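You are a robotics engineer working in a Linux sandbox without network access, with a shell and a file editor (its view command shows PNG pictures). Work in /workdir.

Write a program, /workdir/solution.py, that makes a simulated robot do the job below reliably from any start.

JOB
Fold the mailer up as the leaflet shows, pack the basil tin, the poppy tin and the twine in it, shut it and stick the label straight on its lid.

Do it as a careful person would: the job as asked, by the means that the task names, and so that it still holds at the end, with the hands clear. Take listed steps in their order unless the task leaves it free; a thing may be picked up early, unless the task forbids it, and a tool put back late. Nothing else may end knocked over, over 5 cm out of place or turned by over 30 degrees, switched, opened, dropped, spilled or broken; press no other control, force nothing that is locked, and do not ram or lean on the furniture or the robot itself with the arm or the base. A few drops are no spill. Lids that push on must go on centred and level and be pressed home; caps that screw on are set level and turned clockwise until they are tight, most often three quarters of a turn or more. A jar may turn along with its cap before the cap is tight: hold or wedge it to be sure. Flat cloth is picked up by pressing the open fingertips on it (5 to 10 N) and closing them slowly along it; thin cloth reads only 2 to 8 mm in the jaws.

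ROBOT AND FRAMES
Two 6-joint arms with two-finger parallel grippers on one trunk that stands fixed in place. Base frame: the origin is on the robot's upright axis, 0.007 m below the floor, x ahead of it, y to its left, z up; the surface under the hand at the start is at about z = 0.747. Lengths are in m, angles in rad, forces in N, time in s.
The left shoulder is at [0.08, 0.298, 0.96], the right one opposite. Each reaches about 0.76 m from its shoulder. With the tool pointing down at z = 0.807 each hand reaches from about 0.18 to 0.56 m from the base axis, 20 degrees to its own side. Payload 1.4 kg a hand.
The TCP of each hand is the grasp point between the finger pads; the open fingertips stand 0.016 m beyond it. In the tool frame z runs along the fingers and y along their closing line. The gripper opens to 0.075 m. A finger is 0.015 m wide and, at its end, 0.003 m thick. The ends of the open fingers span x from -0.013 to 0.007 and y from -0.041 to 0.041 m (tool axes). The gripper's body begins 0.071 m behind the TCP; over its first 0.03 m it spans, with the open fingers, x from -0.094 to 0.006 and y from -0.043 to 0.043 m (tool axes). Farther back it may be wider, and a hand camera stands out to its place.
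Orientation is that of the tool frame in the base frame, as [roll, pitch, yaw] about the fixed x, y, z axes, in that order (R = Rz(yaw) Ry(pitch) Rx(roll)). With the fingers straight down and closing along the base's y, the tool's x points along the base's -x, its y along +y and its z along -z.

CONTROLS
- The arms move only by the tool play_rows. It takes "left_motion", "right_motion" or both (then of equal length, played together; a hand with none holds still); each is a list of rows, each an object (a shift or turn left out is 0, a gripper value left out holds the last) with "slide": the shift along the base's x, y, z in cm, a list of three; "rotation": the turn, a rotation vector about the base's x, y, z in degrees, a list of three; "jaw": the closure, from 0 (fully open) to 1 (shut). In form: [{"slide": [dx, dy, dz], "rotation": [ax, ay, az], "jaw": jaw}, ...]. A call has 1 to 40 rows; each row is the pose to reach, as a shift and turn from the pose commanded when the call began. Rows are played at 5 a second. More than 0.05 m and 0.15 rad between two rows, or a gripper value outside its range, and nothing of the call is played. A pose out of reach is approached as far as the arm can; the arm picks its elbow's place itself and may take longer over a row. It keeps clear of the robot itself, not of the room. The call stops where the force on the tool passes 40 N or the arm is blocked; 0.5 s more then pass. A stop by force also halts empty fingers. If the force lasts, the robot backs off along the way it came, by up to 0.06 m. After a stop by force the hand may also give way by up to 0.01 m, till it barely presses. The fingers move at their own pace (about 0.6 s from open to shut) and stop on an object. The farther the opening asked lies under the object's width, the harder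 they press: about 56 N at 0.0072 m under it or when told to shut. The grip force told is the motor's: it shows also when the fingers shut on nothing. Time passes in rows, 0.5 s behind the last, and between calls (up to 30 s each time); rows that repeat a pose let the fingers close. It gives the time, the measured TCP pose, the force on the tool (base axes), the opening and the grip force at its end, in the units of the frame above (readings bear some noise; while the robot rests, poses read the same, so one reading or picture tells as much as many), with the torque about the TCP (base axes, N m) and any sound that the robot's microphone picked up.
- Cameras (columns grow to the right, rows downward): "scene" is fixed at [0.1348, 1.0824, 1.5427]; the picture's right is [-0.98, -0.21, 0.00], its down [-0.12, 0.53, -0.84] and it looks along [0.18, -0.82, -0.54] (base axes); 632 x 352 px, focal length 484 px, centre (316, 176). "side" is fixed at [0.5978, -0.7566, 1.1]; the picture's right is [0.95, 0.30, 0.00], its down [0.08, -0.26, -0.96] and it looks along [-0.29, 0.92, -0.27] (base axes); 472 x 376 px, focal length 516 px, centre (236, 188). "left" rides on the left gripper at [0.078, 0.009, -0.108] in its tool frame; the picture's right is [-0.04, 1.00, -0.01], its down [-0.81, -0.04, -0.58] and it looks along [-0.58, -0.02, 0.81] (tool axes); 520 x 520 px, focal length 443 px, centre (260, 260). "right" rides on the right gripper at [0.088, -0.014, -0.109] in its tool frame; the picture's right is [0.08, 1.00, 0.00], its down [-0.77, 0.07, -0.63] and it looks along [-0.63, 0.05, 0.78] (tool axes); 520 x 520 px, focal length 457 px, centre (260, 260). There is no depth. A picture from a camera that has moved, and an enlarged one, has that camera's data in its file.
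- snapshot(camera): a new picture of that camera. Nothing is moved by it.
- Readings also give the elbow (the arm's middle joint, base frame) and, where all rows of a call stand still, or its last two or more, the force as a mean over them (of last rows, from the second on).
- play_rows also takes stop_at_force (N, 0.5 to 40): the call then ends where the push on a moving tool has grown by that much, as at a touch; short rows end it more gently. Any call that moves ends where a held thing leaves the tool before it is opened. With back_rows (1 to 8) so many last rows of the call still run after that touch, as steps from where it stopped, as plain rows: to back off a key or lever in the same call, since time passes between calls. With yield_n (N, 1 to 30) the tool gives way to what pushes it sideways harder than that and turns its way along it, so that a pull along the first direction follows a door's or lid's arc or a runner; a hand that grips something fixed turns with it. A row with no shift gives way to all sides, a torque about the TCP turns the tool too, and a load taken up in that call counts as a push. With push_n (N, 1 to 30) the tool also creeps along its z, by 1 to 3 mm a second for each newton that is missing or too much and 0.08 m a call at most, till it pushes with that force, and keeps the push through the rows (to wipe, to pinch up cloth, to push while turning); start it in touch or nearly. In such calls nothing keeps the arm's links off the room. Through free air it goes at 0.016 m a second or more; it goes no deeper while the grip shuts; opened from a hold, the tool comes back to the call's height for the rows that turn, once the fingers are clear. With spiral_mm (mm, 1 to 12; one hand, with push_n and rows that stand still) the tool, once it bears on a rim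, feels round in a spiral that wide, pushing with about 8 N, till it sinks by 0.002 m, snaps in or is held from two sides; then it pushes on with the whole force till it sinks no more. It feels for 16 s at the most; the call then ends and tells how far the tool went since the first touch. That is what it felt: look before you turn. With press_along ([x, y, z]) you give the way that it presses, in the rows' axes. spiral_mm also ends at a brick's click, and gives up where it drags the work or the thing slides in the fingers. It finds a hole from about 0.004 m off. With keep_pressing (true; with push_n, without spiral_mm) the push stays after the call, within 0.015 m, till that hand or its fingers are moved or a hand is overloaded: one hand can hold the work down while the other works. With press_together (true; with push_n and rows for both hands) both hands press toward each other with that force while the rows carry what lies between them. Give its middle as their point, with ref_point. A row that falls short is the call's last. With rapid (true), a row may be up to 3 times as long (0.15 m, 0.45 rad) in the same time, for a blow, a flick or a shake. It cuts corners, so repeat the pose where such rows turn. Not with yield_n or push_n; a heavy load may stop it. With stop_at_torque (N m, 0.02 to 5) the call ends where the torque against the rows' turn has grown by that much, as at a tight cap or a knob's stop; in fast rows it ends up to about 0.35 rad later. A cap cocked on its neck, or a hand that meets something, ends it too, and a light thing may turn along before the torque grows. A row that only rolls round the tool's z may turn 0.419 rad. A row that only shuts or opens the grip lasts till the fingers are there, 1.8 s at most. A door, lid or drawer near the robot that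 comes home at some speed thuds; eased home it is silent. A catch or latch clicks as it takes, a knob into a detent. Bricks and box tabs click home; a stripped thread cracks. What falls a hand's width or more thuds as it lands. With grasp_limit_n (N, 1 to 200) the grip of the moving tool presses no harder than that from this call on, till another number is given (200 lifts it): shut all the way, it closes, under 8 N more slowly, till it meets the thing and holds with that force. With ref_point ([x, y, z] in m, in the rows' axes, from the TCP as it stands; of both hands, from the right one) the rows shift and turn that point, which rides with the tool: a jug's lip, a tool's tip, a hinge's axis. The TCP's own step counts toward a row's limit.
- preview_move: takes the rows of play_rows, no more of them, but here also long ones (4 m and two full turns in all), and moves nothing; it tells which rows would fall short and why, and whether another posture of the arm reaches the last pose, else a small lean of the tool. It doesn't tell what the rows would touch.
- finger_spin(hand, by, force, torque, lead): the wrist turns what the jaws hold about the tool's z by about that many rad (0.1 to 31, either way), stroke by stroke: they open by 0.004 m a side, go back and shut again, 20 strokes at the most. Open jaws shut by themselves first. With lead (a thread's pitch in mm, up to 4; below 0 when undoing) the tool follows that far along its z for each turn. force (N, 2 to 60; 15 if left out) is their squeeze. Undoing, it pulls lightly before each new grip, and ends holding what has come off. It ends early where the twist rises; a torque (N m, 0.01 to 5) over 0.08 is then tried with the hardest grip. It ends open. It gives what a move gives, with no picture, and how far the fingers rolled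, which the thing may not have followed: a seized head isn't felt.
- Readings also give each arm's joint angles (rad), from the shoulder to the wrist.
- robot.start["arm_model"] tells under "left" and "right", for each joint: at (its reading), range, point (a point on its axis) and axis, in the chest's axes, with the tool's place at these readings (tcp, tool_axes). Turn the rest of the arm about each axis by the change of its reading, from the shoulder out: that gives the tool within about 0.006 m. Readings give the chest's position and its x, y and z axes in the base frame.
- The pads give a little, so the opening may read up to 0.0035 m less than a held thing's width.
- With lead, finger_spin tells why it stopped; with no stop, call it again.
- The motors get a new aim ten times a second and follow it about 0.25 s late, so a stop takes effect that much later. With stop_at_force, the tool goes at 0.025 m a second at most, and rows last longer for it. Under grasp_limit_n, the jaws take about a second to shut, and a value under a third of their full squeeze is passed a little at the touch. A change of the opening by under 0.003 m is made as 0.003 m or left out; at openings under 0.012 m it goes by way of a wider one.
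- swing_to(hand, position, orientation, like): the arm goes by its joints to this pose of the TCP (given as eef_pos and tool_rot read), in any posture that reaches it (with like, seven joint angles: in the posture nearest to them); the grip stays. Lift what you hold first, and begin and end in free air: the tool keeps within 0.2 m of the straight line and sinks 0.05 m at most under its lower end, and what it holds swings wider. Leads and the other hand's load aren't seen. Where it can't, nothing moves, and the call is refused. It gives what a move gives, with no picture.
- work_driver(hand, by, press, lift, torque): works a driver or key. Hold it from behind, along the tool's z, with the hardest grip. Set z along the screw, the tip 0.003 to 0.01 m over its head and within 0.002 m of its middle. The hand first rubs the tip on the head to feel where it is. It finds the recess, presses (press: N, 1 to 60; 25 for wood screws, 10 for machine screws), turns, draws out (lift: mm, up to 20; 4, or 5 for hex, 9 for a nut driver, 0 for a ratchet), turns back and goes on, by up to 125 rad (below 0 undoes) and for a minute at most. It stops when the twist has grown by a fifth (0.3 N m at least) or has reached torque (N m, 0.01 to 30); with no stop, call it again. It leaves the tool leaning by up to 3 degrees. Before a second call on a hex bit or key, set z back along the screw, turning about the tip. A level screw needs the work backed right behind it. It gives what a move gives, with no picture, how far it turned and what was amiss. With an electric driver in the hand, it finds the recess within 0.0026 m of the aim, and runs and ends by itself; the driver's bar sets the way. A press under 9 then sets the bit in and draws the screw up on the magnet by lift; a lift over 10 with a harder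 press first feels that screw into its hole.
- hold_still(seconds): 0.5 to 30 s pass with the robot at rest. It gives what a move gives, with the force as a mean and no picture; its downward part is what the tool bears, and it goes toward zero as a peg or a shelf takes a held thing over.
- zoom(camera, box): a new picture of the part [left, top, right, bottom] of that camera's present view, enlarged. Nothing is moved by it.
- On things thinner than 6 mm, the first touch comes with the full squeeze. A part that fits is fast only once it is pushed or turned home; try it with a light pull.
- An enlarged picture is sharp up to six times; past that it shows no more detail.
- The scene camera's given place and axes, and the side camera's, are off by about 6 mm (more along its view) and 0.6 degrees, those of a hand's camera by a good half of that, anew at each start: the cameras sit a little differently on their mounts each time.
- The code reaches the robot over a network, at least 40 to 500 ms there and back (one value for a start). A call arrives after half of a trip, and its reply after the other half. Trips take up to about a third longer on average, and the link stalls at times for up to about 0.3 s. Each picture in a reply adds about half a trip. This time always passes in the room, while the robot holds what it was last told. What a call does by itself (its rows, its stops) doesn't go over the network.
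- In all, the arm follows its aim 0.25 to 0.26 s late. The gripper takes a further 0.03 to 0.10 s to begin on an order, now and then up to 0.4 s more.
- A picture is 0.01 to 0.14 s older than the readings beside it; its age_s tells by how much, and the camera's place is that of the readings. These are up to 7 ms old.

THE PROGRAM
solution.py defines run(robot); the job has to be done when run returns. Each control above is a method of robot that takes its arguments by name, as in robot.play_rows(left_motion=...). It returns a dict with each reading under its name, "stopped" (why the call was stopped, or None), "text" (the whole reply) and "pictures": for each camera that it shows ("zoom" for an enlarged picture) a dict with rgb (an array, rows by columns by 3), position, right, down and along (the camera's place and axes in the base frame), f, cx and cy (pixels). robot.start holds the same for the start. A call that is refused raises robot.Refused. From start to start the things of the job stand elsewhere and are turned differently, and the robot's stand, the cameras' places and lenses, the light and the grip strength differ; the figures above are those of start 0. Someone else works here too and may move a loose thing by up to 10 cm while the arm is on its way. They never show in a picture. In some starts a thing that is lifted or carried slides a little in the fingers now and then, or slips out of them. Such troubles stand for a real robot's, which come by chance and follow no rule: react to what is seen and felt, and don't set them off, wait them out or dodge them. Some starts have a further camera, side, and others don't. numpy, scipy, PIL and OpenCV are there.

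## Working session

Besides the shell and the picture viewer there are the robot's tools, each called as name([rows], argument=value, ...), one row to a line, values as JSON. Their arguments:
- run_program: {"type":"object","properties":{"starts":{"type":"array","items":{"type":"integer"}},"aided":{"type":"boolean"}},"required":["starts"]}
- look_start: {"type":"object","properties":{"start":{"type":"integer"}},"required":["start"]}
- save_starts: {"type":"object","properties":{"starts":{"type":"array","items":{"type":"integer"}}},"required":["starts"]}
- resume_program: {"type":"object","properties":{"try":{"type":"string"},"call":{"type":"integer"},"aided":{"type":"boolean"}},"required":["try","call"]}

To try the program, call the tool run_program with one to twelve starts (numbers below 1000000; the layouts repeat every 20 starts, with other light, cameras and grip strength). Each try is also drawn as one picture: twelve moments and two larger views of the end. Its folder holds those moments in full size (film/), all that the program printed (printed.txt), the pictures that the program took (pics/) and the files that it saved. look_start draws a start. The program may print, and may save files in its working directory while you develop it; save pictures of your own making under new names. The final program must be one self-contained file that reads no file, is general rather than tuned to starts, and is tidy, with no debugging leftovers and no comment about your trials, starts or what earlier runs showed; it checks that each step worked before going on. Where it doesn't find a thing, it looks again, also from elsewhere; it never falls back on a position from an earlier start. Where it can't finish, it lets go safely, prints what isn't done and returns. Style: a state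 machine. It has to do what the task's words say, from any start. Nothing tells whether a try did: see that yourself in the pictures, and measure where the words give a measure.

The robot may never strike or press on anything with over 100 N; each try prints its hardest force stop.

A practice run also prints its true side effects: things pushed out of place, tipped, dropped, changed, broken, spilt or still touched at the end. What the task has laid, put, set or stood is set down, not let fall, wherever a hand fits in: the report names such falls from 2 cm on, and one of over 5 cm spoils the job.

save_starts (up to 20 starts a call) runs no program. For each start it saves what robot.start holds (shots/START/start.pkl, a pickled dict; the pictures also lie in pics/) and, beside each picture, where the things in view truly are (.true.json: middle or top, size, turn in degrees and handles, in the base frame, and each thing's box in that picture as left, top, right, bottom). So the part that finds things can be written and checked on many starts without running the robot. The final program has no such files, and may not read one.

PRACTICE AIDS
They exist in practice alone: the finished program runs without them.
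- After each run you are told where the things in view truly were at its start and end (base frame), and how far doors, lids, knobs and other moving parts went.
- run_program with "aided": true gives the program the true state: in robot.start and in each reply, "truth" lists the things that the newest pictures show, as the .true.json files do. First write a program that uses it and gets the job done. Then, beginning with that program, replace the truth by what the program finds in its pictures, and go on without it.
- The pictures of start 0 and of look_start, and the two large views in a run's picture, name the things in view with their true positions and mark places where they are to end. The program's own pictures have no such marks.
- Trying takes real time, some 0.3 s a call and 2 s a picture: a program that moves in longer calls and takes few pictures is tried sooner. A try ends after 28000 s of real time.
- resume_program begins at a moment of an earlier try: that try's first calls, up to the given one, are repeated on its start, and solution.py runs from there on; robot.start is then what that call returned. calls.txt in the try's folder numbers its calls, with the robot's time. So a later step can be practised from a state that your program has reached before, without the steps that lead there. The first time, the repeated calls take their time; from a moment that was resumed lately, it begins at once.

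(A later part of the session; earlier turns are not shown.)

resume_program(try="021_start11", call=60, aided=true)

```text
start 11: the program crashed; ended at 169 s after 19 calls; force stops 0; side effects: post mailer front is still touched; picture: runs/022_start11/film.png
truly, at the start (base frame, m): mailer middle [0.361, -0.058, 0.743], turned -74.0 degrees; basil tin middle [0.692, 0.145, 0.751], turned -6.0 degrees; mailer inside top [0.365, -0.057, 0.744], turned -74.0 degrees; poppy tin middle [0.63, 0.215, 0.751], turned 133.0 degrees; twine middle [0.678, 0.315, 0.751], turned 63.0 degrees; label middle [0.569, -0.436, 0.816], turned -69.0 degrees; mailer right outer wall middle [0.398, -0.184, 0.743], turned to -0.0 degrees (shut 90.0, open 0.0); mailer right front ear middle [0.319, -0.2, 0.743], turned to -0.0 degrees (shut 90.0, open 0.0); mailer right wall top middle [0.406, -0.214, 0.743], turned to 0.0 degrees (shut 90.0, open 0.0); mailer right inner wall middle [0.415, -0.243, 0.743], turned to 0.0 degrees (shut 90.0, open 0.0); mailer front wall middle [0.283, -0.081, 0.743], turned to -0.0 degrees (shut 90.0, open 0.0); mailer right back ear middle [0.472, -0.154, 0.743], turned to 0.0 degrees (shut 90.0, open 0.0); mailer back wall middle [0.439, -0.035, 0.743], turned to -0.0 degrees (shut 90.0, open 0.0); mailer right lid wing middle [0.548, -0.12, 0.743], turned to 0.0 degrees (shut 90.0, open 0.0); mailer lid middle [0.516, -0.013, 0.743], turned to -0.0 degrees (shut 90.0, open 0.0); mailer left front ear middle [0.249, 0.037, 0.743], turned to -0.0 degrees (shut 90.0, open 0.0)
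truly, at the end (base frame, m): mailer middle [0.344, -0.003, 0.743], turned -86.0 degrees; basil tin middle [0.692, 0.145, 0.751], turned -6.0 degrees; mailer inside top [0.348, -0.003, 0.744], turned -86.0 degrees; poppy tin middle [0.63, 0.215, 0.751], turned 133.0 degrees; twine middle [0.678, 0.315, 0.751], turned 63.0 degrees; label middle [0.569, -0.436, 0.816], turned -69.0 degrees; mailer right back ear middle [0.431, -0.112, 0.761], turned to 51.7 degrees (shut 90.0, open 0.0); mailer right front ear middle [0.272, -0.131, 0.743], turned to 0.0 degrees (shut 90.0, open 0.0); mailer right lid wing middle [0.513, -0.104, 0.743], turned to 0.0 degrees (shut 90.0, open 0.0); mailer front wall middle [0.262, -0.008, 0.743], turned to -0.0 degrees (shut 90.0, open 0.0); mailer right outer wall middle [0.352, -0.134, 0.743], turned to 0.0 degrees (shut 90.0, open 0.0); mailer right wall top middle [0.354, -0.164, 0.743], turned to 0.1 degrees (shut 90.0, open 0.0); mailer right inner wall middle [0.356, -0.195, 0.743], turned to -0.0 degrees (shut 90.0, open 0.0); mailer back wall middle [0.425, 0.003, 0.743], turned to 0.0 degrees (shut 90.0, open 0.0); mailer lid middle [0.505, 0.008, 0.743], turned to -0.0 degrees (shut 90.0, open 0.0); mailer tuck flap middle [0.581, 0.013, 0.743], turned to 0.0 degrees (shut 90.0, open 0.0)
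truly, parts that move: mailer right outer wall turns from 90 (shut) to 0 (open) degrees: -0 at the start, -0 to -0 on the way, 0 at the end; mailer right front ear turns from 90 (shut) to 0 (open) degrees: -0 at the start, -0 to -0 on the way, 0 at the end; mailer right wall top turns from 90 (shut) to 0 (open) degrees: 0 at the start, 0 to 0.1 on the way, 0.1 at the end; mailer right inner wall turns from 90 (shut) to 0 (open) degrees: 0 at the start, 0 to 0 on the way, -0 at the end; mailer front wall turns from 90 (shut) to 0 (open) degrees: -0 at the start, -0 to -0 on the way, -0 at the end; mailer right back ear turns from 90 (shut) to 0 (open) degrees: 0 at the start, 0 to 97.6 on the way, 51.7 at the end; mailer back wall turns from 90 (shut) to 0 (open) degrees: -0 at the start, -0 to 4.3 on the way, 0 at the end; mailer right lid wing turns from 90 (shut) to 0 (open) degrees: 0 at the start, 0 to 0 on the way, 0 at the end
pried [66] d [ 0. -0.  0.] 0.0  RBE=36 | l[-10  41   5]F[ 0  5 23] r[  75 -127   23]F[-5 -7  2]
off [68] d [ 0.  0. -0.] 0.0  RBE=15 | l[-12  43   3]F[ 0  2 24] r[  74 -138   43]F[ 4  3 -1]
hooked [71] d [-0. -0. -0.] 0.0  RBE=55 | l[-12  43   3]F[ 2  3 24] r[  92 -106    1]F[ 2 -3 -2]
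(15, 30) [73] d [-0. -0. -0.] -0.0  B=4 | l[-12  43   3]F[-1  3 24] r[  90 -107    7]F[ 3 -3 -6]
(45, 60, 75, 85) [75] d [ 0. -0.  0.] 0.0  RBE=98 B=0 | l[-12  43   3]F[ 0  2 24] r[  63 -100   39]F[ 4 -2 -2]
off [77] d [-0.  0. -0.] 0.0  RBE=52 | l[-12  43   3]F[ 0  2 23] r[ 104 -128    8]F[-4  2  1]
  [79] ["left hand out of reach, approached as far as the arm can: row 10 (row 10: the arm would meet the robot's body; short by 0.007 m and 0.017 rad)"]
Traceback (most recent call last):
  File "solution.py", line 840, in run
    steps(job)
    ~~~~~^^^^^
  File "solution.py", line 858, in steps
    mv({R:[0*Z,r((-10,40,25),hold,75),r((-60,-20,25),low),r((-90,-85,12),low)]},100); mv({R:[r((-90,-85,4),low),-15*Z]},30)
                                                                                      ~~^^^^^^^^^^^^^^^^^^^^^^^^^^^^^^^^^^^
  File "solution.py", line 601, in move
    self.play(aims, **options)
    ~~~~~~~~~^^^^^^^^^^^^^^^^^
  File "solution.py", line 565, in play
    raise Trouble(f"a move ended early: {reply['stopped'] or 'out of reach'}")
<run_path>.Trouble: a move ended early: out of reach
```

```bash
cd /workdir && ./last 4 400
```

```text
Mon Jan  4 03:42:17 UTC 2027
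runs/022_start11
```

View /workdir/v/a.png

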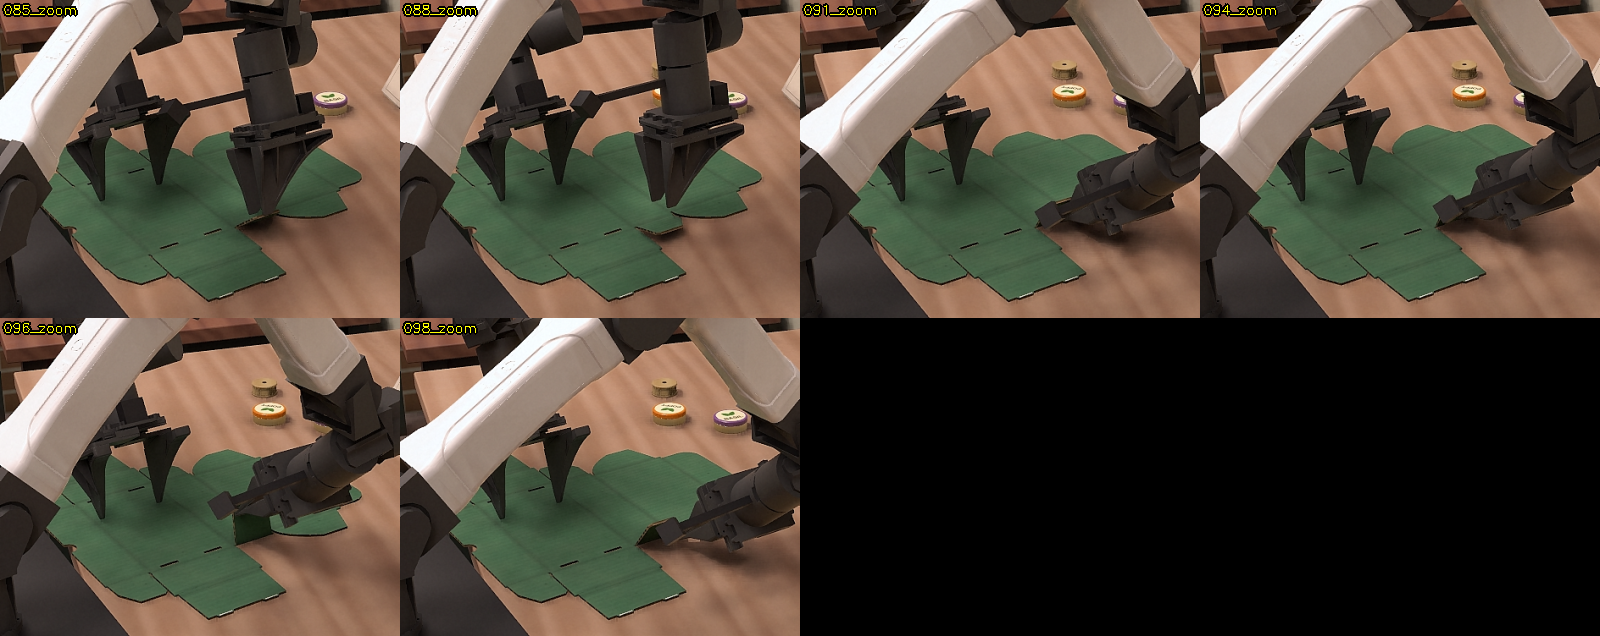

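```bash
cd /workdir && ls && wc -l src/*.py exp/*.py && cat src/a_kin.py src/b_model.py
```

```text
__pycache__
dry
exp
last
mk
pics
runs
shots
solution.py
src
start0
tools
v
  140 src/a_kin.py
   82 src/b_model.py
  176 src/c_vision.py
  240 src/d_arm.py
   41 src/e_site.py
   55 src/f_job.py
  106 exp/dev.py
   37 exp/e1.py
   14 exp/e2.py
   17 exp/e3.py
   28 exp/e4.py
   29 exp/e5.py
   20 exp/e6.py
   24 exp/e7.py
    9 exp/e8.py
 1018 total
import cv2
import numpy as np
from scipy.spatial.transform import Rotation

X, Y, Z = np.eye(3)


# ---------------------------------------------------------------- geometry

def vec(*values):
    return np.array(values, float)


def unit(v):
    return v / np.linalg.norm(v, axis=-1, keepdims=True)


def rotvec(v):
    """Rotation matrix of a rotation vector in rad."""
    return cv2.Rodrigues(np.asarray(v, float))[0]


def rot(axis, degrees):
    return rotvec(np.radians(degrees) * np.asarray(axis))


def rot_log(R):
    return Rotation.from_matrix(R).as_rotvec()


def pose(p=(0, 0, 0), R=np.eye(3)):
    T = np.eye(4)
    T[:3, :3], T[:3, 3] = R, p
    return T


def inv(T):
    return pose(-T[:3, :3].T @ T[:3, 3], T[:3, :3].T)


def apply(T, points):
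    return np.asarray(points, float) @ T[:3, :3].T + T[:3, 3]


def nudge(v):
    """Small pose from a shift (mm) and a rotation vector (rad)."""
    return pose(v[:3], rotvec(v[3:6]))


def hinge(point, axis, degrees):
    R = rot(axis, degrees)
    return pose(point - R @ point, R)


def blend(A, B, t):
    turn = rot_log(A[:3, :3].T @ B[:3, :3])
    return pose(A[:3, 3] + t * (B[:3, 3] - A[:3, 3]), A[:3, :3] @ rotvec(t * turn))


def apart(A, B):
    """Distance (mm) and angle (rad) between two poses."""
    return np.linalg.norm(A[:3, 3] - B[:3, 3]), np.linalg.norm(rot_log(A[:3, :3].T @ B[:3, :3]))


# -------------------------------------------------------------- kinematics

class Chain:
    """Kinematics of one arm. Joints: yaw, shoulder, elbow, wrist pitch, wrist swing, roll."""

    OFFSET, UPPER, FORE, CRANK, WRIST = 20.0, 264.0, 252.24, 0.2402, 74.0
    TCP = vec(44.0, 0.0, 166.3)
    MASSES = vec(0, 1.47, 0.98, 0.47, 0.4, 0.7)
    USED = [0, 1, 3, 4, 5, 6]
    ZERO = vec(0, 0, 0, 0, np.pi / 2, 0)

    def __init__(self, model, chest):
        mirror = np.sign(model["axis"][0][2])
        self.signs = vec(mirror, 1, 1, 1, mirror, mirror)
        self.base = 1000 * (vec(*model["point"][0][:2], model["point"][1][2]) + chest)
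        ends = np.array([self.joints(end) for end in np.array(model["range"]).T])
        self.low, self.high = ends.min(0), ends.max(0)
        self.low[2] = self.CRANK + 0.15

    def joints(self, reading):
        return (np.asarray(reading)[self.USED] - self.ZERO) * self.signs

    def frames(self, q):
        """Tool pose, and a point on each joint's axis with that axis."""
        heading = rotvec(q[0] * Z)
        out, across = heading[:, 0], heading[:, 1]

        def link(length, angle):
            return length * (np.sin(angle) * out + np.cos(angle) * Z)

        shoulder = self.base + self.OFFSET * out
        elbow = shoulder + link(self.UPPER, q[1])
        wrist = elbow + link(self.FORE, q[1] + q[2] - self.CRANK)
        centre = wrist + link(self.WRIST, q[1:4].sum())
        pitched = heading @ rotvec(q[1:4].sum() * Y)
        R = pitched @ rotvec(q[4] * X) @ rotvec(q[5] * Z)
        points = np.array([self.base, shoulder, elbow, wrist, centre, centre])
        axes = np.array([Z, across, across, across, pitched[:, 0], R[:, 2]])
        return pose(centre + R @ self.TCP, R), points, axes

    def forward(self, q):
        return self.frames(q)[0]

    def jacobian(self, q):
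        T, points, axes = self.frames(q)
        return np.vstack([np.cross(axes, T[:3, 3] - points).T, axes.T])

    def load(self, q):
        """Rough torque (N m) that the arm's own weight puts on each joint."""
        T, points, axes = self.frames(q)
        centres = np.vstack([points[0], (points[1:4] + points[2:5]) / 2, points[4], points[4] + 80 * T[:3, 2]])
        levers = np.einsum("jk,jkc->jc", np.triu(np.tile(self.MASSES, (6, 1))), centres - points[:, None])
        return np.sum(np.cross(levers, -0.00981 * Z) * axes, 1)

    def inverse(self, T):
        """Elbow-up joint angles of a tool pose, or None where it is too far or too near."""
        centre = T[:3, 3] - T[:3, :3] @ self.TCP - self.base
        yaw = np.arctan2(centre[1], centre[0])
        R = rotvec(-yaw * Z) @ T[:3, :3]
        pitch = np.arctan2(R[0, 2], R[2, 2]) % (2 * np.pi)
        swing, roll = -np.arcsin(np.clip(R[1, 2], -1, 1)), np.arctan2(R[1, 0], R[1, 1])
        out = np.hypot(*centre[:2]) - self.OFFSET - self.WRIST * np.sin(pitch)
        up = centre[2] - self.WRIST * np.cos(pitch)
        cosine = (out ** 2 + up ** 2 - self.UPPER ** 2 - self.FORE ** 2) / (2 * self.UPPER * self.FORE)
        if abs(cosine) > 1:
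            return None
        bend = np.arccos(cosine)
        shoulder = np.arctan2(out, up) - np.arctan2(self.FORE * np.sin(bend), self.UPPER + self.FORE * cosine)
        elbow = bend + self.CRANK
        return vec(yaw, shoulder, elbow, pitch - shoulder - elbow, swing, roll)

    def margin(self, q):
        """How far (rad) the nearest joint stays from its stop."""
        return min((q - self.low).min(), (self.high - q).min())


# ------------------------------------------------------- the mailer's shape
# Mailer frame: origin in the middle of the floor panel, x toward the lid, y to the left; mm.

CARD = 3.0


def mirrored(half):
    return half + [(x, -y) for x, y in half[::-1] if y]


def mailer_panels():
    """Each panel's parent, a point and the axis of its crease, and its outline in the flat blank."""
    panels = {
        "floor": (None, None, None, mirrored([(-54, 103.3), (54, 103.3)])),
        "front": ("floor", -54 * X, Y, mirrored([(-97.7, 0), (-99.2, 5.5), (-103.2, 9.5), (-108.7, 11),
                                                  (-108.7, 101.6), (-54, 101.6)])),
        "back": ("floor", 54 * X, -Y, mirrored([(54, 101.6), (109.5, 101.6)])),
        "lid": ("back", 108.8 * X, -Y, mirrored([(109.5, 93.6), (214.5, 93.6)])),
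        "flap": ("lid", 213 * X, -Y, mirrored([(214.5, 88.4), (241.5, 88.4), (249.9, 86.7), (257.1, 82),
                                               (261.8, 74.8), (263.5, 66.4)])),
    }
    ear = [(57.3, 101.6), (57.3, 146.3), (62.3, 151.3), (90.8, 151.3), (105.2, 126.5), (106.8, 101.6)]
    wing = [(111.8, 93.6), (113.2, 100), (117.5, 108.5), (124, 116.5), (133, 124), (144, 131.8), (156.3, 139.3),
            (191.7, 139.3), (207.8, 93.6)]
    for side, s in (("left", 1), ("right", -1)):
        for name, parent, crease, outline in (
                ("front ear", "front", 100, [(-x, y) for x, y in ear]),
                ("back ear", "back", 100, ear),
                ("outer", "floor", 103.3, [(-55.5, 103.3), (-55.5, 159.8), (55.5, 159.8), (55.5, 103.3)]),
                ("top", side + " outer", 158.3, [(-51.5, 159.8), (-51.5, 165.1), (51.5, 165.1), (51.5, 159.8)]),
                ("inner", side + " top", 165.1, [(-51.5, 165.1), (-48.8, 219.3), (48.8, 219.3), (51.5, 165.1)]),
                ("wing", "lid", 92.3, wing)):
            panels[f"{side} {name}"] = (parent, s * crease * Y, s * X, [(x, s * y) for x, y in outline])
    return panels


PANELS = mailer_panels()


def panel_poses(folds):
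    """Pose of each panel in the mailer frame, from the fold angles in degrees."""
    poses = {}
    for name, (parent, point, axis, _) in PANELS.items():
        poses[name] = poses[parent] @ hinge(point, axis, folds.get(name, 0)) if parent else np.eye(4)
    return poses


def within(outline, points):
    """Which of the points lie inside the polygon."""
    x, y = points[..., 0], points[..., 1]
    inside = np.zeros(x.shape, bool)
    for (x0, y0), (x1, y1) in zip(outline, np.roll(outline, -1, 0)):
        if y0 != y1:
            inside ^= ((y0 > y) != (y1 > y)) & (x < x0 + (y - y0) * (x1 - x0) / (y1 - y0))
    return inside


def rim(outline, step):
    """Points along a polygon, with their outward normals."""
    points, normals = [], []
    corners = np.c_[np.array(outline, float), np.zeros(len(outline))]
    for a, b in zip(corners, np.roll(corners, -1, 0)):
        count = max(1, round(np.linalg.norm(b - a) / step))
        normal = unit(np.cross(b - a, Z))
        if within(outline, (a + b) / 2 + 0.1 * normal):
            normal = -normal
        points += [a + (b - a) * (k + 0.5) / count for k in range(count)]
        normals += [normal] * count
    return np.array(points), np.array(normals)


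def cut_edges(step):
    """Points along the blank's cut edges, their outward normals and their panels."""
    parts = []
    for name, panel in PANELS.items():
        points, normals = rim(panel[3], step)
        joined = np.any([within(other[3], points + reach * normals)
                         for other in PANELS.values() for reach in (0.5, 3)], axis=0)
        parts.append((points[~joined], normals[~joined], np.full((~joined).sum(), name)))
    return [np.concatenate(column) for column in zip(*parts)]
```

```bash
cd /workdir && cat src/d_arm.py src/e_site.py src/f_job.py
```

```text
# -------------------------------------------------------------------- arms

OPEN = 75.0
TIP = pose(16 * Z)


class Trouble(Exception):
    """A step did not work."""


def pointing(fingers, camera):
    """Hand orientation from the way the fingers point and the side on which the camera stands out."""
    z = unit(np.asarray(fingers, float))
    y = unit(np.cross(z, camera))
    return np.array([np.cross(y, z), y, z]).T


class Arm:
    """One arm: what it was told, what it reads, and where its fingertips truly are."""

    # Errors of the readings: base pose, joint zeros, sag per torque, joint scale, camera mount, lens.
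    BASE, ZERO, SAG, SCALE, MOUNT, LENS = (slice(6 * k, 6 * k + 6) for k in range(6))
    SPREAD = np.r_[15, 15, 15, 0.015, 0.015, 0.02, 0.01, 0.02, 0.02, 0.05, 0.03, 0.06,
                   1e-6, 0.001, 0.001, 0.01, 0.008, 1e-6, [0.005] * 6, 3, 3, 3, [0.005] * 3, 0.008, 0.004, 0.004]
    PLAY = vec(3.5, 2.0, 1.2, 1.1, 2.2, 1.3) / 1000
    STIFFNESS = vec(80, 80, 80, 10, 10, 10)
    push, turned, lost = np.zeros(3), None, False
    MIDDLE = vec(0, 0.8, 1.5, 0.6, 0, 0)

    def __init__(self, side, start):
        self.side, self.sign = side, 1 if side == "left" else -1
        self.chain = Chain(start["arm_model"][side], np.array(start["chest position"]))
        self.errors = np.zeros(len(self.SPREAD))
        self.friction, self.bias = vec(6.5, 27, 16, 18, 17, 15) / 1000, vec(0, -4.5, -1.5, 0, 0, 0) / 1000
        self.aim = self.read_pose(start)
        self.way, self.gap_aim = np.zeros(6), 1000 * start[side + "_finger_gap"]
        self.mount, self.sights, self.fingers = None, [], []
        self.update(start)
        self.goal = self.tip

    def read_pose(self, reply):
        turn = Rotation.from_euler("xyz", reply[self.side + "_tool_rot"]).as_matrix()
        return pose(1000 * np.array(reply[self.side + "_eef_pos"]), turn)

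    def update(self, reply):
        self.read = self.read_pose(reply)
        self.q = self.chain.joints(reply[self.side + "_joint angles"])
        finer, aimed = self.chain.inverse(self.read), self.chain.inverse(self.aim)
        if finer is not None and np.abs(finer - self.q).max() < 0.01:
            self.q = finer
        self.lag = np.zeros(6) if aimed is None else aimed - self.q
        self.slack = np.clip((self.lag - self.bias) / self.friction, -1, 1)
        self.gap = 1000 * reply[self.side + "_finger_gap"]
        self.force = np.array(reply[self.side + "_ft_force"])

    def joint_errors(self, q, slack, errors):
        return (errors[self.ZERO] + errors[self.SAG] * self.chain.load(q) + errors[self.SCALE] * (q - self.MIDDLE)
                - self.PLAY * slack)

    def tip_at(self, q, slack, errors):
        true = self.chain.forward(q + self.joint_errors(q, slack, errors))
        return self.base_error(errors) @ true @ TIP

    def base_error(self, errors):
        return pose(self.chain.base) @ nudge(errors[self.BASE]) @ pose(-self.chain.base)

    @property
    def tip(self):
        return self.tip_at(self.q, self.slack, self.errors)

    def joints_for(self, tip):
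        """The readings at which the fingertips truly stand at this pose."""
        true = self.chain.inverse(inv(self.base_error(self.errors)) @ tip @ inv(TIP))
        if true is None:
            return None
        return true - self.joint_errors(true - self.errors[self.ZERO], 0, self.errors)

    def margin(self, tip):
        q = self.joints_for(tip)
        return -1.0 if q is None else self.chain.margin(q)

    def drag(self, q):
        """How far each moving joint trails its aim."""
        return self.friction + vec(0, 0.002 * (abs(self.chain.load(q)[1]) - 9), 0, 0, 0, 0)

    def lead(self, q, way, push):
        """The aim that brings the joints to q against their friction and play, with the fingertips pushing."""
        J = self.chain.jacobian(q)
        torque = J.T @ np.r_[push, np.cross(TIP[2, 3] * J[3:, 5], push)] / 1000
        return q + way * (self.drag(q) + self.PLAY) + self.bias + torque / self.STIFFNESS

    def place_camera(self, picture):
        """Corrects a picture's pose and lens by what is known of this arm's errors."""
        self.mount = inv(self.read @ TIP) @ picture.told
        picture.pose = self.tip @ self.mount @ nudge(self.errors[self.MOUNT])
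        self.lens = picture.f, picture.centre
        zoom, *shift = self.errors[self.LENS]
        picture.f, picture.centre = picture.f * (1 + zoom), picture.centre + picture.f * np.array(shift)

    def pixel_misfit(self, matches, camera, errors):
        points, pixels, normals = matches
        local, (zoom, *shift), (f, centre) = apply(inv(camera), points), errors[self.LENS], self.lens
        return np.sum((centre + f * ((1 + zoom) * local[:, :2] / local[:, 2:] + shift) - pixels) * normals, 1)

    def add_sight(self, matches, camera):
        """Keeps matches between known points and pixels, allowing for a little unmodelled error at each pose."""
        matches = [column[::len(column) // 100 + 1] for column in matches]
        r = self.pixel_misfit(matches, camera, self.errors)
        J = np.array([self.pixel_misfit(matches, camera @ nudge(v), self.errors) - r
                      for v in np.diag(np.repeat([0.5, 0.0015], 3))]).T
        noise = np.diag(0.7 ** 2 + 2 * r ** 2) + J @ J.T
        self.sights.append((self.q, self.slack, matches, np.linalg.inv(np.linalg.cholesky(noise))))

    def calibrate(self):
        def misfit(errors):
            mount = self.mount @ nudge(errors[self.MOUNT])
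            return np.concatenate(
                [self.pixel_misfit(matches, mount, errors) for matches in self.fingers]
                + [white @ self.pixel_misfit(matches, self.tip_at(q, slack, errors) @ mount, errors)
                   for q, slack, matches, white in self.sights])

        self.errors, _ = gauss_newton(misfit, self.errors, self.SPREAD, 2, 50)
        self.errors, _ = gauss_newton(misfit, self.errors, self.SPREAD, 1, 3)
        self.goal = self.tip


class Body:
    """Both arms and the cameras."""

    def __init__(self, robot):
        self.robot = robot
        self.left, self.right = self.arms = Arm("left", robot.start), Arm("right", robot.start)
        self.card_green = {"left": 0.3, "right": 0.3, "scene": 0.3}
        self.scene_error = np.eye(4)
        self.scene_view = Picture(robot.snapshot(camera="scene")["pictures"]["scene"])
        self.heard = ""

    def note(self, reply):
        for arm in self.arms:
            arm.update(reply)
        self.heard += str(reply.get("sound", ""))
        self.reply = reply

    def play(self, aims, **options):
        """Plays lists of (joint aim, gap), one for each arm that moves, as rows."""
        rows = [{arm: (arm.aim, arm.gap_aim) for arm in aims}]
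        for step in zip(*aims.values()):
            last = rows[-1]
            ends = {arm: (arm.chain.forward(np.clip(q, arm.chain.low + 0.01, arm.chain.high - 0.01)), gap)
                    for arm, (q, gap) in zip(aims, step)}
            parts = 1 + int(max(max(np.divide(apart(last[arm][0], ends[arm][0]), (49, 0.147))) for arm in aims))
            rows += [{arm: (blend(last[arm][0], end, (k + 1) / parts), gap) for arm, (end, gap) in ends.items()}
                     for k in range(parts)]
        for first in range(1, len(rows), 40):
            chunk = rows[first:first + 40]
            motions = {arm.side + "_motion": [
                {"slide": ((T[:3, 3] - arm.aim[:3, 3]) / 10).tolist(),
                 "rotation": np.degrees(rot_log(T[:3, :3] @ arm.aim[:3, :3].T)).tolist(),
                 "jaw": float(np.clip(1 - gap / OPEN, 0, 1))} for T, gap in (row[arm] for row in chunk)] for arm in aims}
            reply = self.robot.play_rows(**motions, **options)
            for arm in aims:
                arm.aim, arm.gap_aim = chunk[-1][arm]
            self.note(reply)
            if reply["stopped"] or "out of reach" in reply["text"]:
                for arm in aims:
                    arm.aim, arm.goal, arm.push, arm.turned, arm.lost = arm.read, arm.tip, np.zeros(3), None, True
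                raise Trouble(f"a move ended early: {reply['stopped'] or 'out of reach'}")

    def regain(self, arm):
        """After a call that ended early the commanded pose is unknown; a swing to a given pose settles it."""
        if arm.lost:
            self.note(self.robot.swing_to(hand=arm.side, position=(arm.aim[:3, 3] / 1000).tolist(),
                                          orientation=Rotation.from_matrix(arm.aim[:3, :3]).as_euler("xyz").tolist()))
            arm.lost = False

    def move(self, paths, speed=60.0, **options):
        """Moves one or both arms in step. A waypoint gives any of: fingertip pose, gap, force to push with."""
        aims = {arm: [] for arm in paths}
        last = {arm: [arm.gap_aim, arm.push, arm.goal] for arm in paths}
        turned = {arm: arm.q - arm.PLAY * arm.slack if arm.turned is None else arm.turned for arm in paths}
        ways = {arm: arm.way for arm in paths}
        for step in zip(*paths.values()):
            ends, count = {arm: list(last[arm]) for arm in paths}, 1
            for arm, waypoint in zip(paths, step):
                for part in waypoint if isinstance(waypoint, tuple) else [waypoint]:
                    ends[arm][np.ndim(part)] = part
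                (gap0, push0, T0), (gap, push, T) = last[arm], ends[arm]
                change = (*apart(T0, T), abs(gap - gap0), np.linalg.norm(push - push0))
                count = max(count, 1 + int(max(change / vec(speed / 5, min(0.13, speed / 500), 20, speed / 20))))
            for arm in paths:
                (gap0, push0, T0), (gap, push, T) = last[arm], ends[arm]
                for t in np.arange(1, count + 1) / count:
                    q = arm.joints_for(blend(T0, T, t))
                    if q is None or arm.chain.margin(q) < -0.12:
                        raise Trouble(f"the {arm.side} arm can't reach {T[:3, 3].round()} {q}")
                    moved = np.abs(q - turned[arm]) > 0.002
                    ways[arm] = np.where(moved, np.sign(q - turned[arm]), ways[arm])
                    turned[arm] = np.where(moved, q, turned[arm])
                    aims[arm].append((arm.lead(q, ways[arm], push0 + t * (push - push0)), gap0 + t * (gap - gap0)))
            last = ends
        for arm in paths:
            (_, arm.push, arm.goal), arm.way, arm.turned = last[arm], ways[arm], turned[arm]
        self.play(aims, **options)

    def settle(self, *arms, tolerance=1.2, tries=3):
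        """Takes out what friction left of the last move; for hands in free air."""
        for _ in range(tries):
            aims = {}
            for arm in arms:
                if apart(arm.tip, arm.goal)[0] > tolerance:
                    q = arm.joints_for(arm.goal)
                    short = q - (arm.q - arm.PLAY * arm.slack)
                    back = short * arm.way < -0.003
                    arm.way = np.where(back, -arm.way, arm.way)
                    aims[arm] = [(np.where(back, arm.lead(q, arm.way, arm.push), arm.q + arm.lag + short), arm.gap_aim)] * 2
            if not aims:
                return
            self.play(aims)

    def look(self, arm):
        data = self.robot.snapshot(camera=arm.side)["pictures"][arm.side]
        picture = Picture(data, self.card_green[arm.side])
        arm.place_camera(picture)
        return picture

    def overview(self, points=None):
        """A picture from the scene camera, enlarged about the given points."""
        self.scene_view.pose = self.scene_view.told @ self.scene_error
        if points is None:
            data = self.robot.snapshot(camera="scene")["pictures"]["scene"]
        else:
            pixels = self.scene_view.project(points)
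            low = np.clip(pixels.min(0) - 4, 0, self.scene_view.size - 30)
            high = np.clip(pixels.max(0) + 4, low + 30, self.scene_view.size)
            data = self.robot.zoom(camera="scene", box=[int(v) for v in (*low, *high)])["pictures"]["zoom"]
        picture = Picture(data, self.card_green["scene"])
        picture.pose = picture.told @ self.scene_error
        return picture


# ------------------------------------------------------------ hand placing

def hand_shape(gap):
    """Balls (x, y, z, radius) that outline a hand, in the frame of its fingertips."""
    balls = []
    for back in (0, 8, 15, 22, 32, 42, 50, 57, 69):
        reach = np.interp(back, (0, 22, 42, 57), (7, 29, 55, 94))
        thick = np.interp(back, (0, 27, 69), (1.6, 6.5, 23.7))
        balls += [(x, s * (gap / 2 + y), -back, 0) for x in np.linspace(6.5, -reach, 2 + back // 12)
                  for y in (0, thick) for s in (1, -1)]
    balls += [(x, y, -92, 12) for x in np.linspace(-82, -6, 5) for y in np.linspace(-31, 31, 4)]
    balls += [(-44, 0, z, 33) for z in (-125, -150)] + [(-44, 0, -182, 42)]
    return np.array(balls + [(x, 0, -124, 8) for x in (10, 30, 50)] + [(85, 0, -124, 25)])


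class Site:
    """Hand poses about a frame, written for the left hand and mirrored for the right one."""

    def __init__(self, frame, arm):
        self.frame, self.mirror = frame, vec(1, arm.sign, 1)

    def __call__(self, point, attitude, gap=0.0, finger=None):
        """Waypoint with the fingertips' middle at the point, or the tip of the finger that lies toward `finger`."""
        R = pointing(*(self.mirror * way for way in attitude))
        aside = 0 if finger is None else np.sign(R[:, 1] @ (self.mirror * finger)) * gap / 2
        return self.frame @ pose(self.mirror * point - aside * R[:, 1], R), gap

    def force(self, *newtons):
        return (self.frame[:3, :3] @ (self.mirror * newtons),)


def lean(ahead, inward, camera):
    """Attitude of fingers that point down, leaning by so many degrees ahead and toward the other arm."""
    return vec(np.tan(np.radians(ahead)), -np.tan(np.radians(inward)), -1), camera


def swung(panel, degrees, point):
    """Where a point of the flat blank gets to when its panel alone is folded."""
    return apply(hinge(*PANELS[panel][1:3], degrees), point)


# --------------------------------------------------------------------- job

class Job(Body):
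    def rest_pose(self, arm):
        return pose((230, arm.sign * 430, 1000), pointing(-Z, (-1, -0.6 * arm.sign, 0)))

    def find_mailer(self):
        self.move({arm: [(self.rest_pose(arm), OPEN)] for arm in self.arms}, 200)
        self.mailer, score = find_blank(self.overview(), 742.0)
        picture = self.overview(apply(self.mailer, 1.15 * BLANK_RIM[0]))
        picture.card_green = self.card_green["scene"] = card_green_at(picture, self.mailer)
        camera, _, (points, pixels, normals), share = sight_blank(picture, inv(self.mailer) @ picture.pose, 30, 0.03)

        def level(v):
            return self.mailer @ pose(v[:3], rotvec(v[3] * Z))

        def misfit(v):
            return np.sum((picture.project(apply(level(v), points), picture.told @ nudge(v[4:])) - pixels) * normals, 1)

        spread = np.r_[50, 50, 15, 0.2, [4] * 3, [0.007] * 3]
        v, _ = gauss_newton(misfit, np.zeros(10), spread, 3, 100)
        v, _ = gauss_newton(misfit, v, spread, 3)
        print('scene',score,share,len(points),v,np.median(abs(misfit(v))))
        self.mailer, self.scene_error = level(v), nudge(v[4:])

    def calibrate(self):
        # tip position in the mailer frame, the lean of the fingers (ahead, inward), the camera's bearing, gap
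        views = [((30, 80, 170), 10, 0, 0, OPEN), ((40, 90, 120), 0, 0, 0, 0), ((30, 130, 80), 0, 45, -70, 0),
                 ((60, 130, 70), 10, 35, 40, OPEN), ((0, 120, 70), 0, 0, 60, 0), ((-40, 110, 60), 0, 0, -90, 0),
                 ((-40, 40, 70), 25, 20, -40, 0), ((130, 100, 80), 35, 10, -20, 0), ((150, 90, 90), 0, 15, -120, 0),
                 ((40, 110, 80), -25, 35, -120, 0)]
        for arm in self.arms:
            s = arm.sign
            for (x, y, z), ahead, inward, bearing, gap in views:
                fingers = (np.tan(np.radians(ahead)), -s * np.tan(np.radians(inward)), -1)
                tip = self.mailer @ pose((x, s * y, z), pointing(fingers, rot(Z, s * bearing) @ -X))
                if min(arm.margin(blend(arm.goal, tip, t)) for t in (0.25, 0.5, 0.75, 1)) < 0.03:
                    print('skip', end=' ')
                    continue
                self.move({arm: [(tip, gap), gap, gap, gap]}, 200)
                picture = self.look(arm)
                if not arm.sights:
                    picture.card_green = self.card_green[arm.side] = card_green_at(picture, self.mailer)
                if len(arm.fingers) < 4:
                    arm.fingers.append(finger_edges(picture, arm.mount @ nudge(arm.errors[arm.MOUNT]), gap))
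                sight = sight_blank(picture, inv(self.mailer) @ picture.pose)
                before = arm.tip
                if sight and sight[3] > 0.5:
                    points, pixels, normals = sight[2]
                    arm.add_sight((apply(self.mailer, points), pixels, normals), self.mailer @ sight[0])
                    arm.calibrate()
                print(sight and (((self.mailer @ sight[0] @ inv(arm.mount @ nudge(arm.errors[arm.MOUNT])) - arm.tip)[:3, 3] ** 2).sum() ** .5).round(1), end=' ')
            self.move({arm: [self.rest_pose(arm)]}, 200)
```

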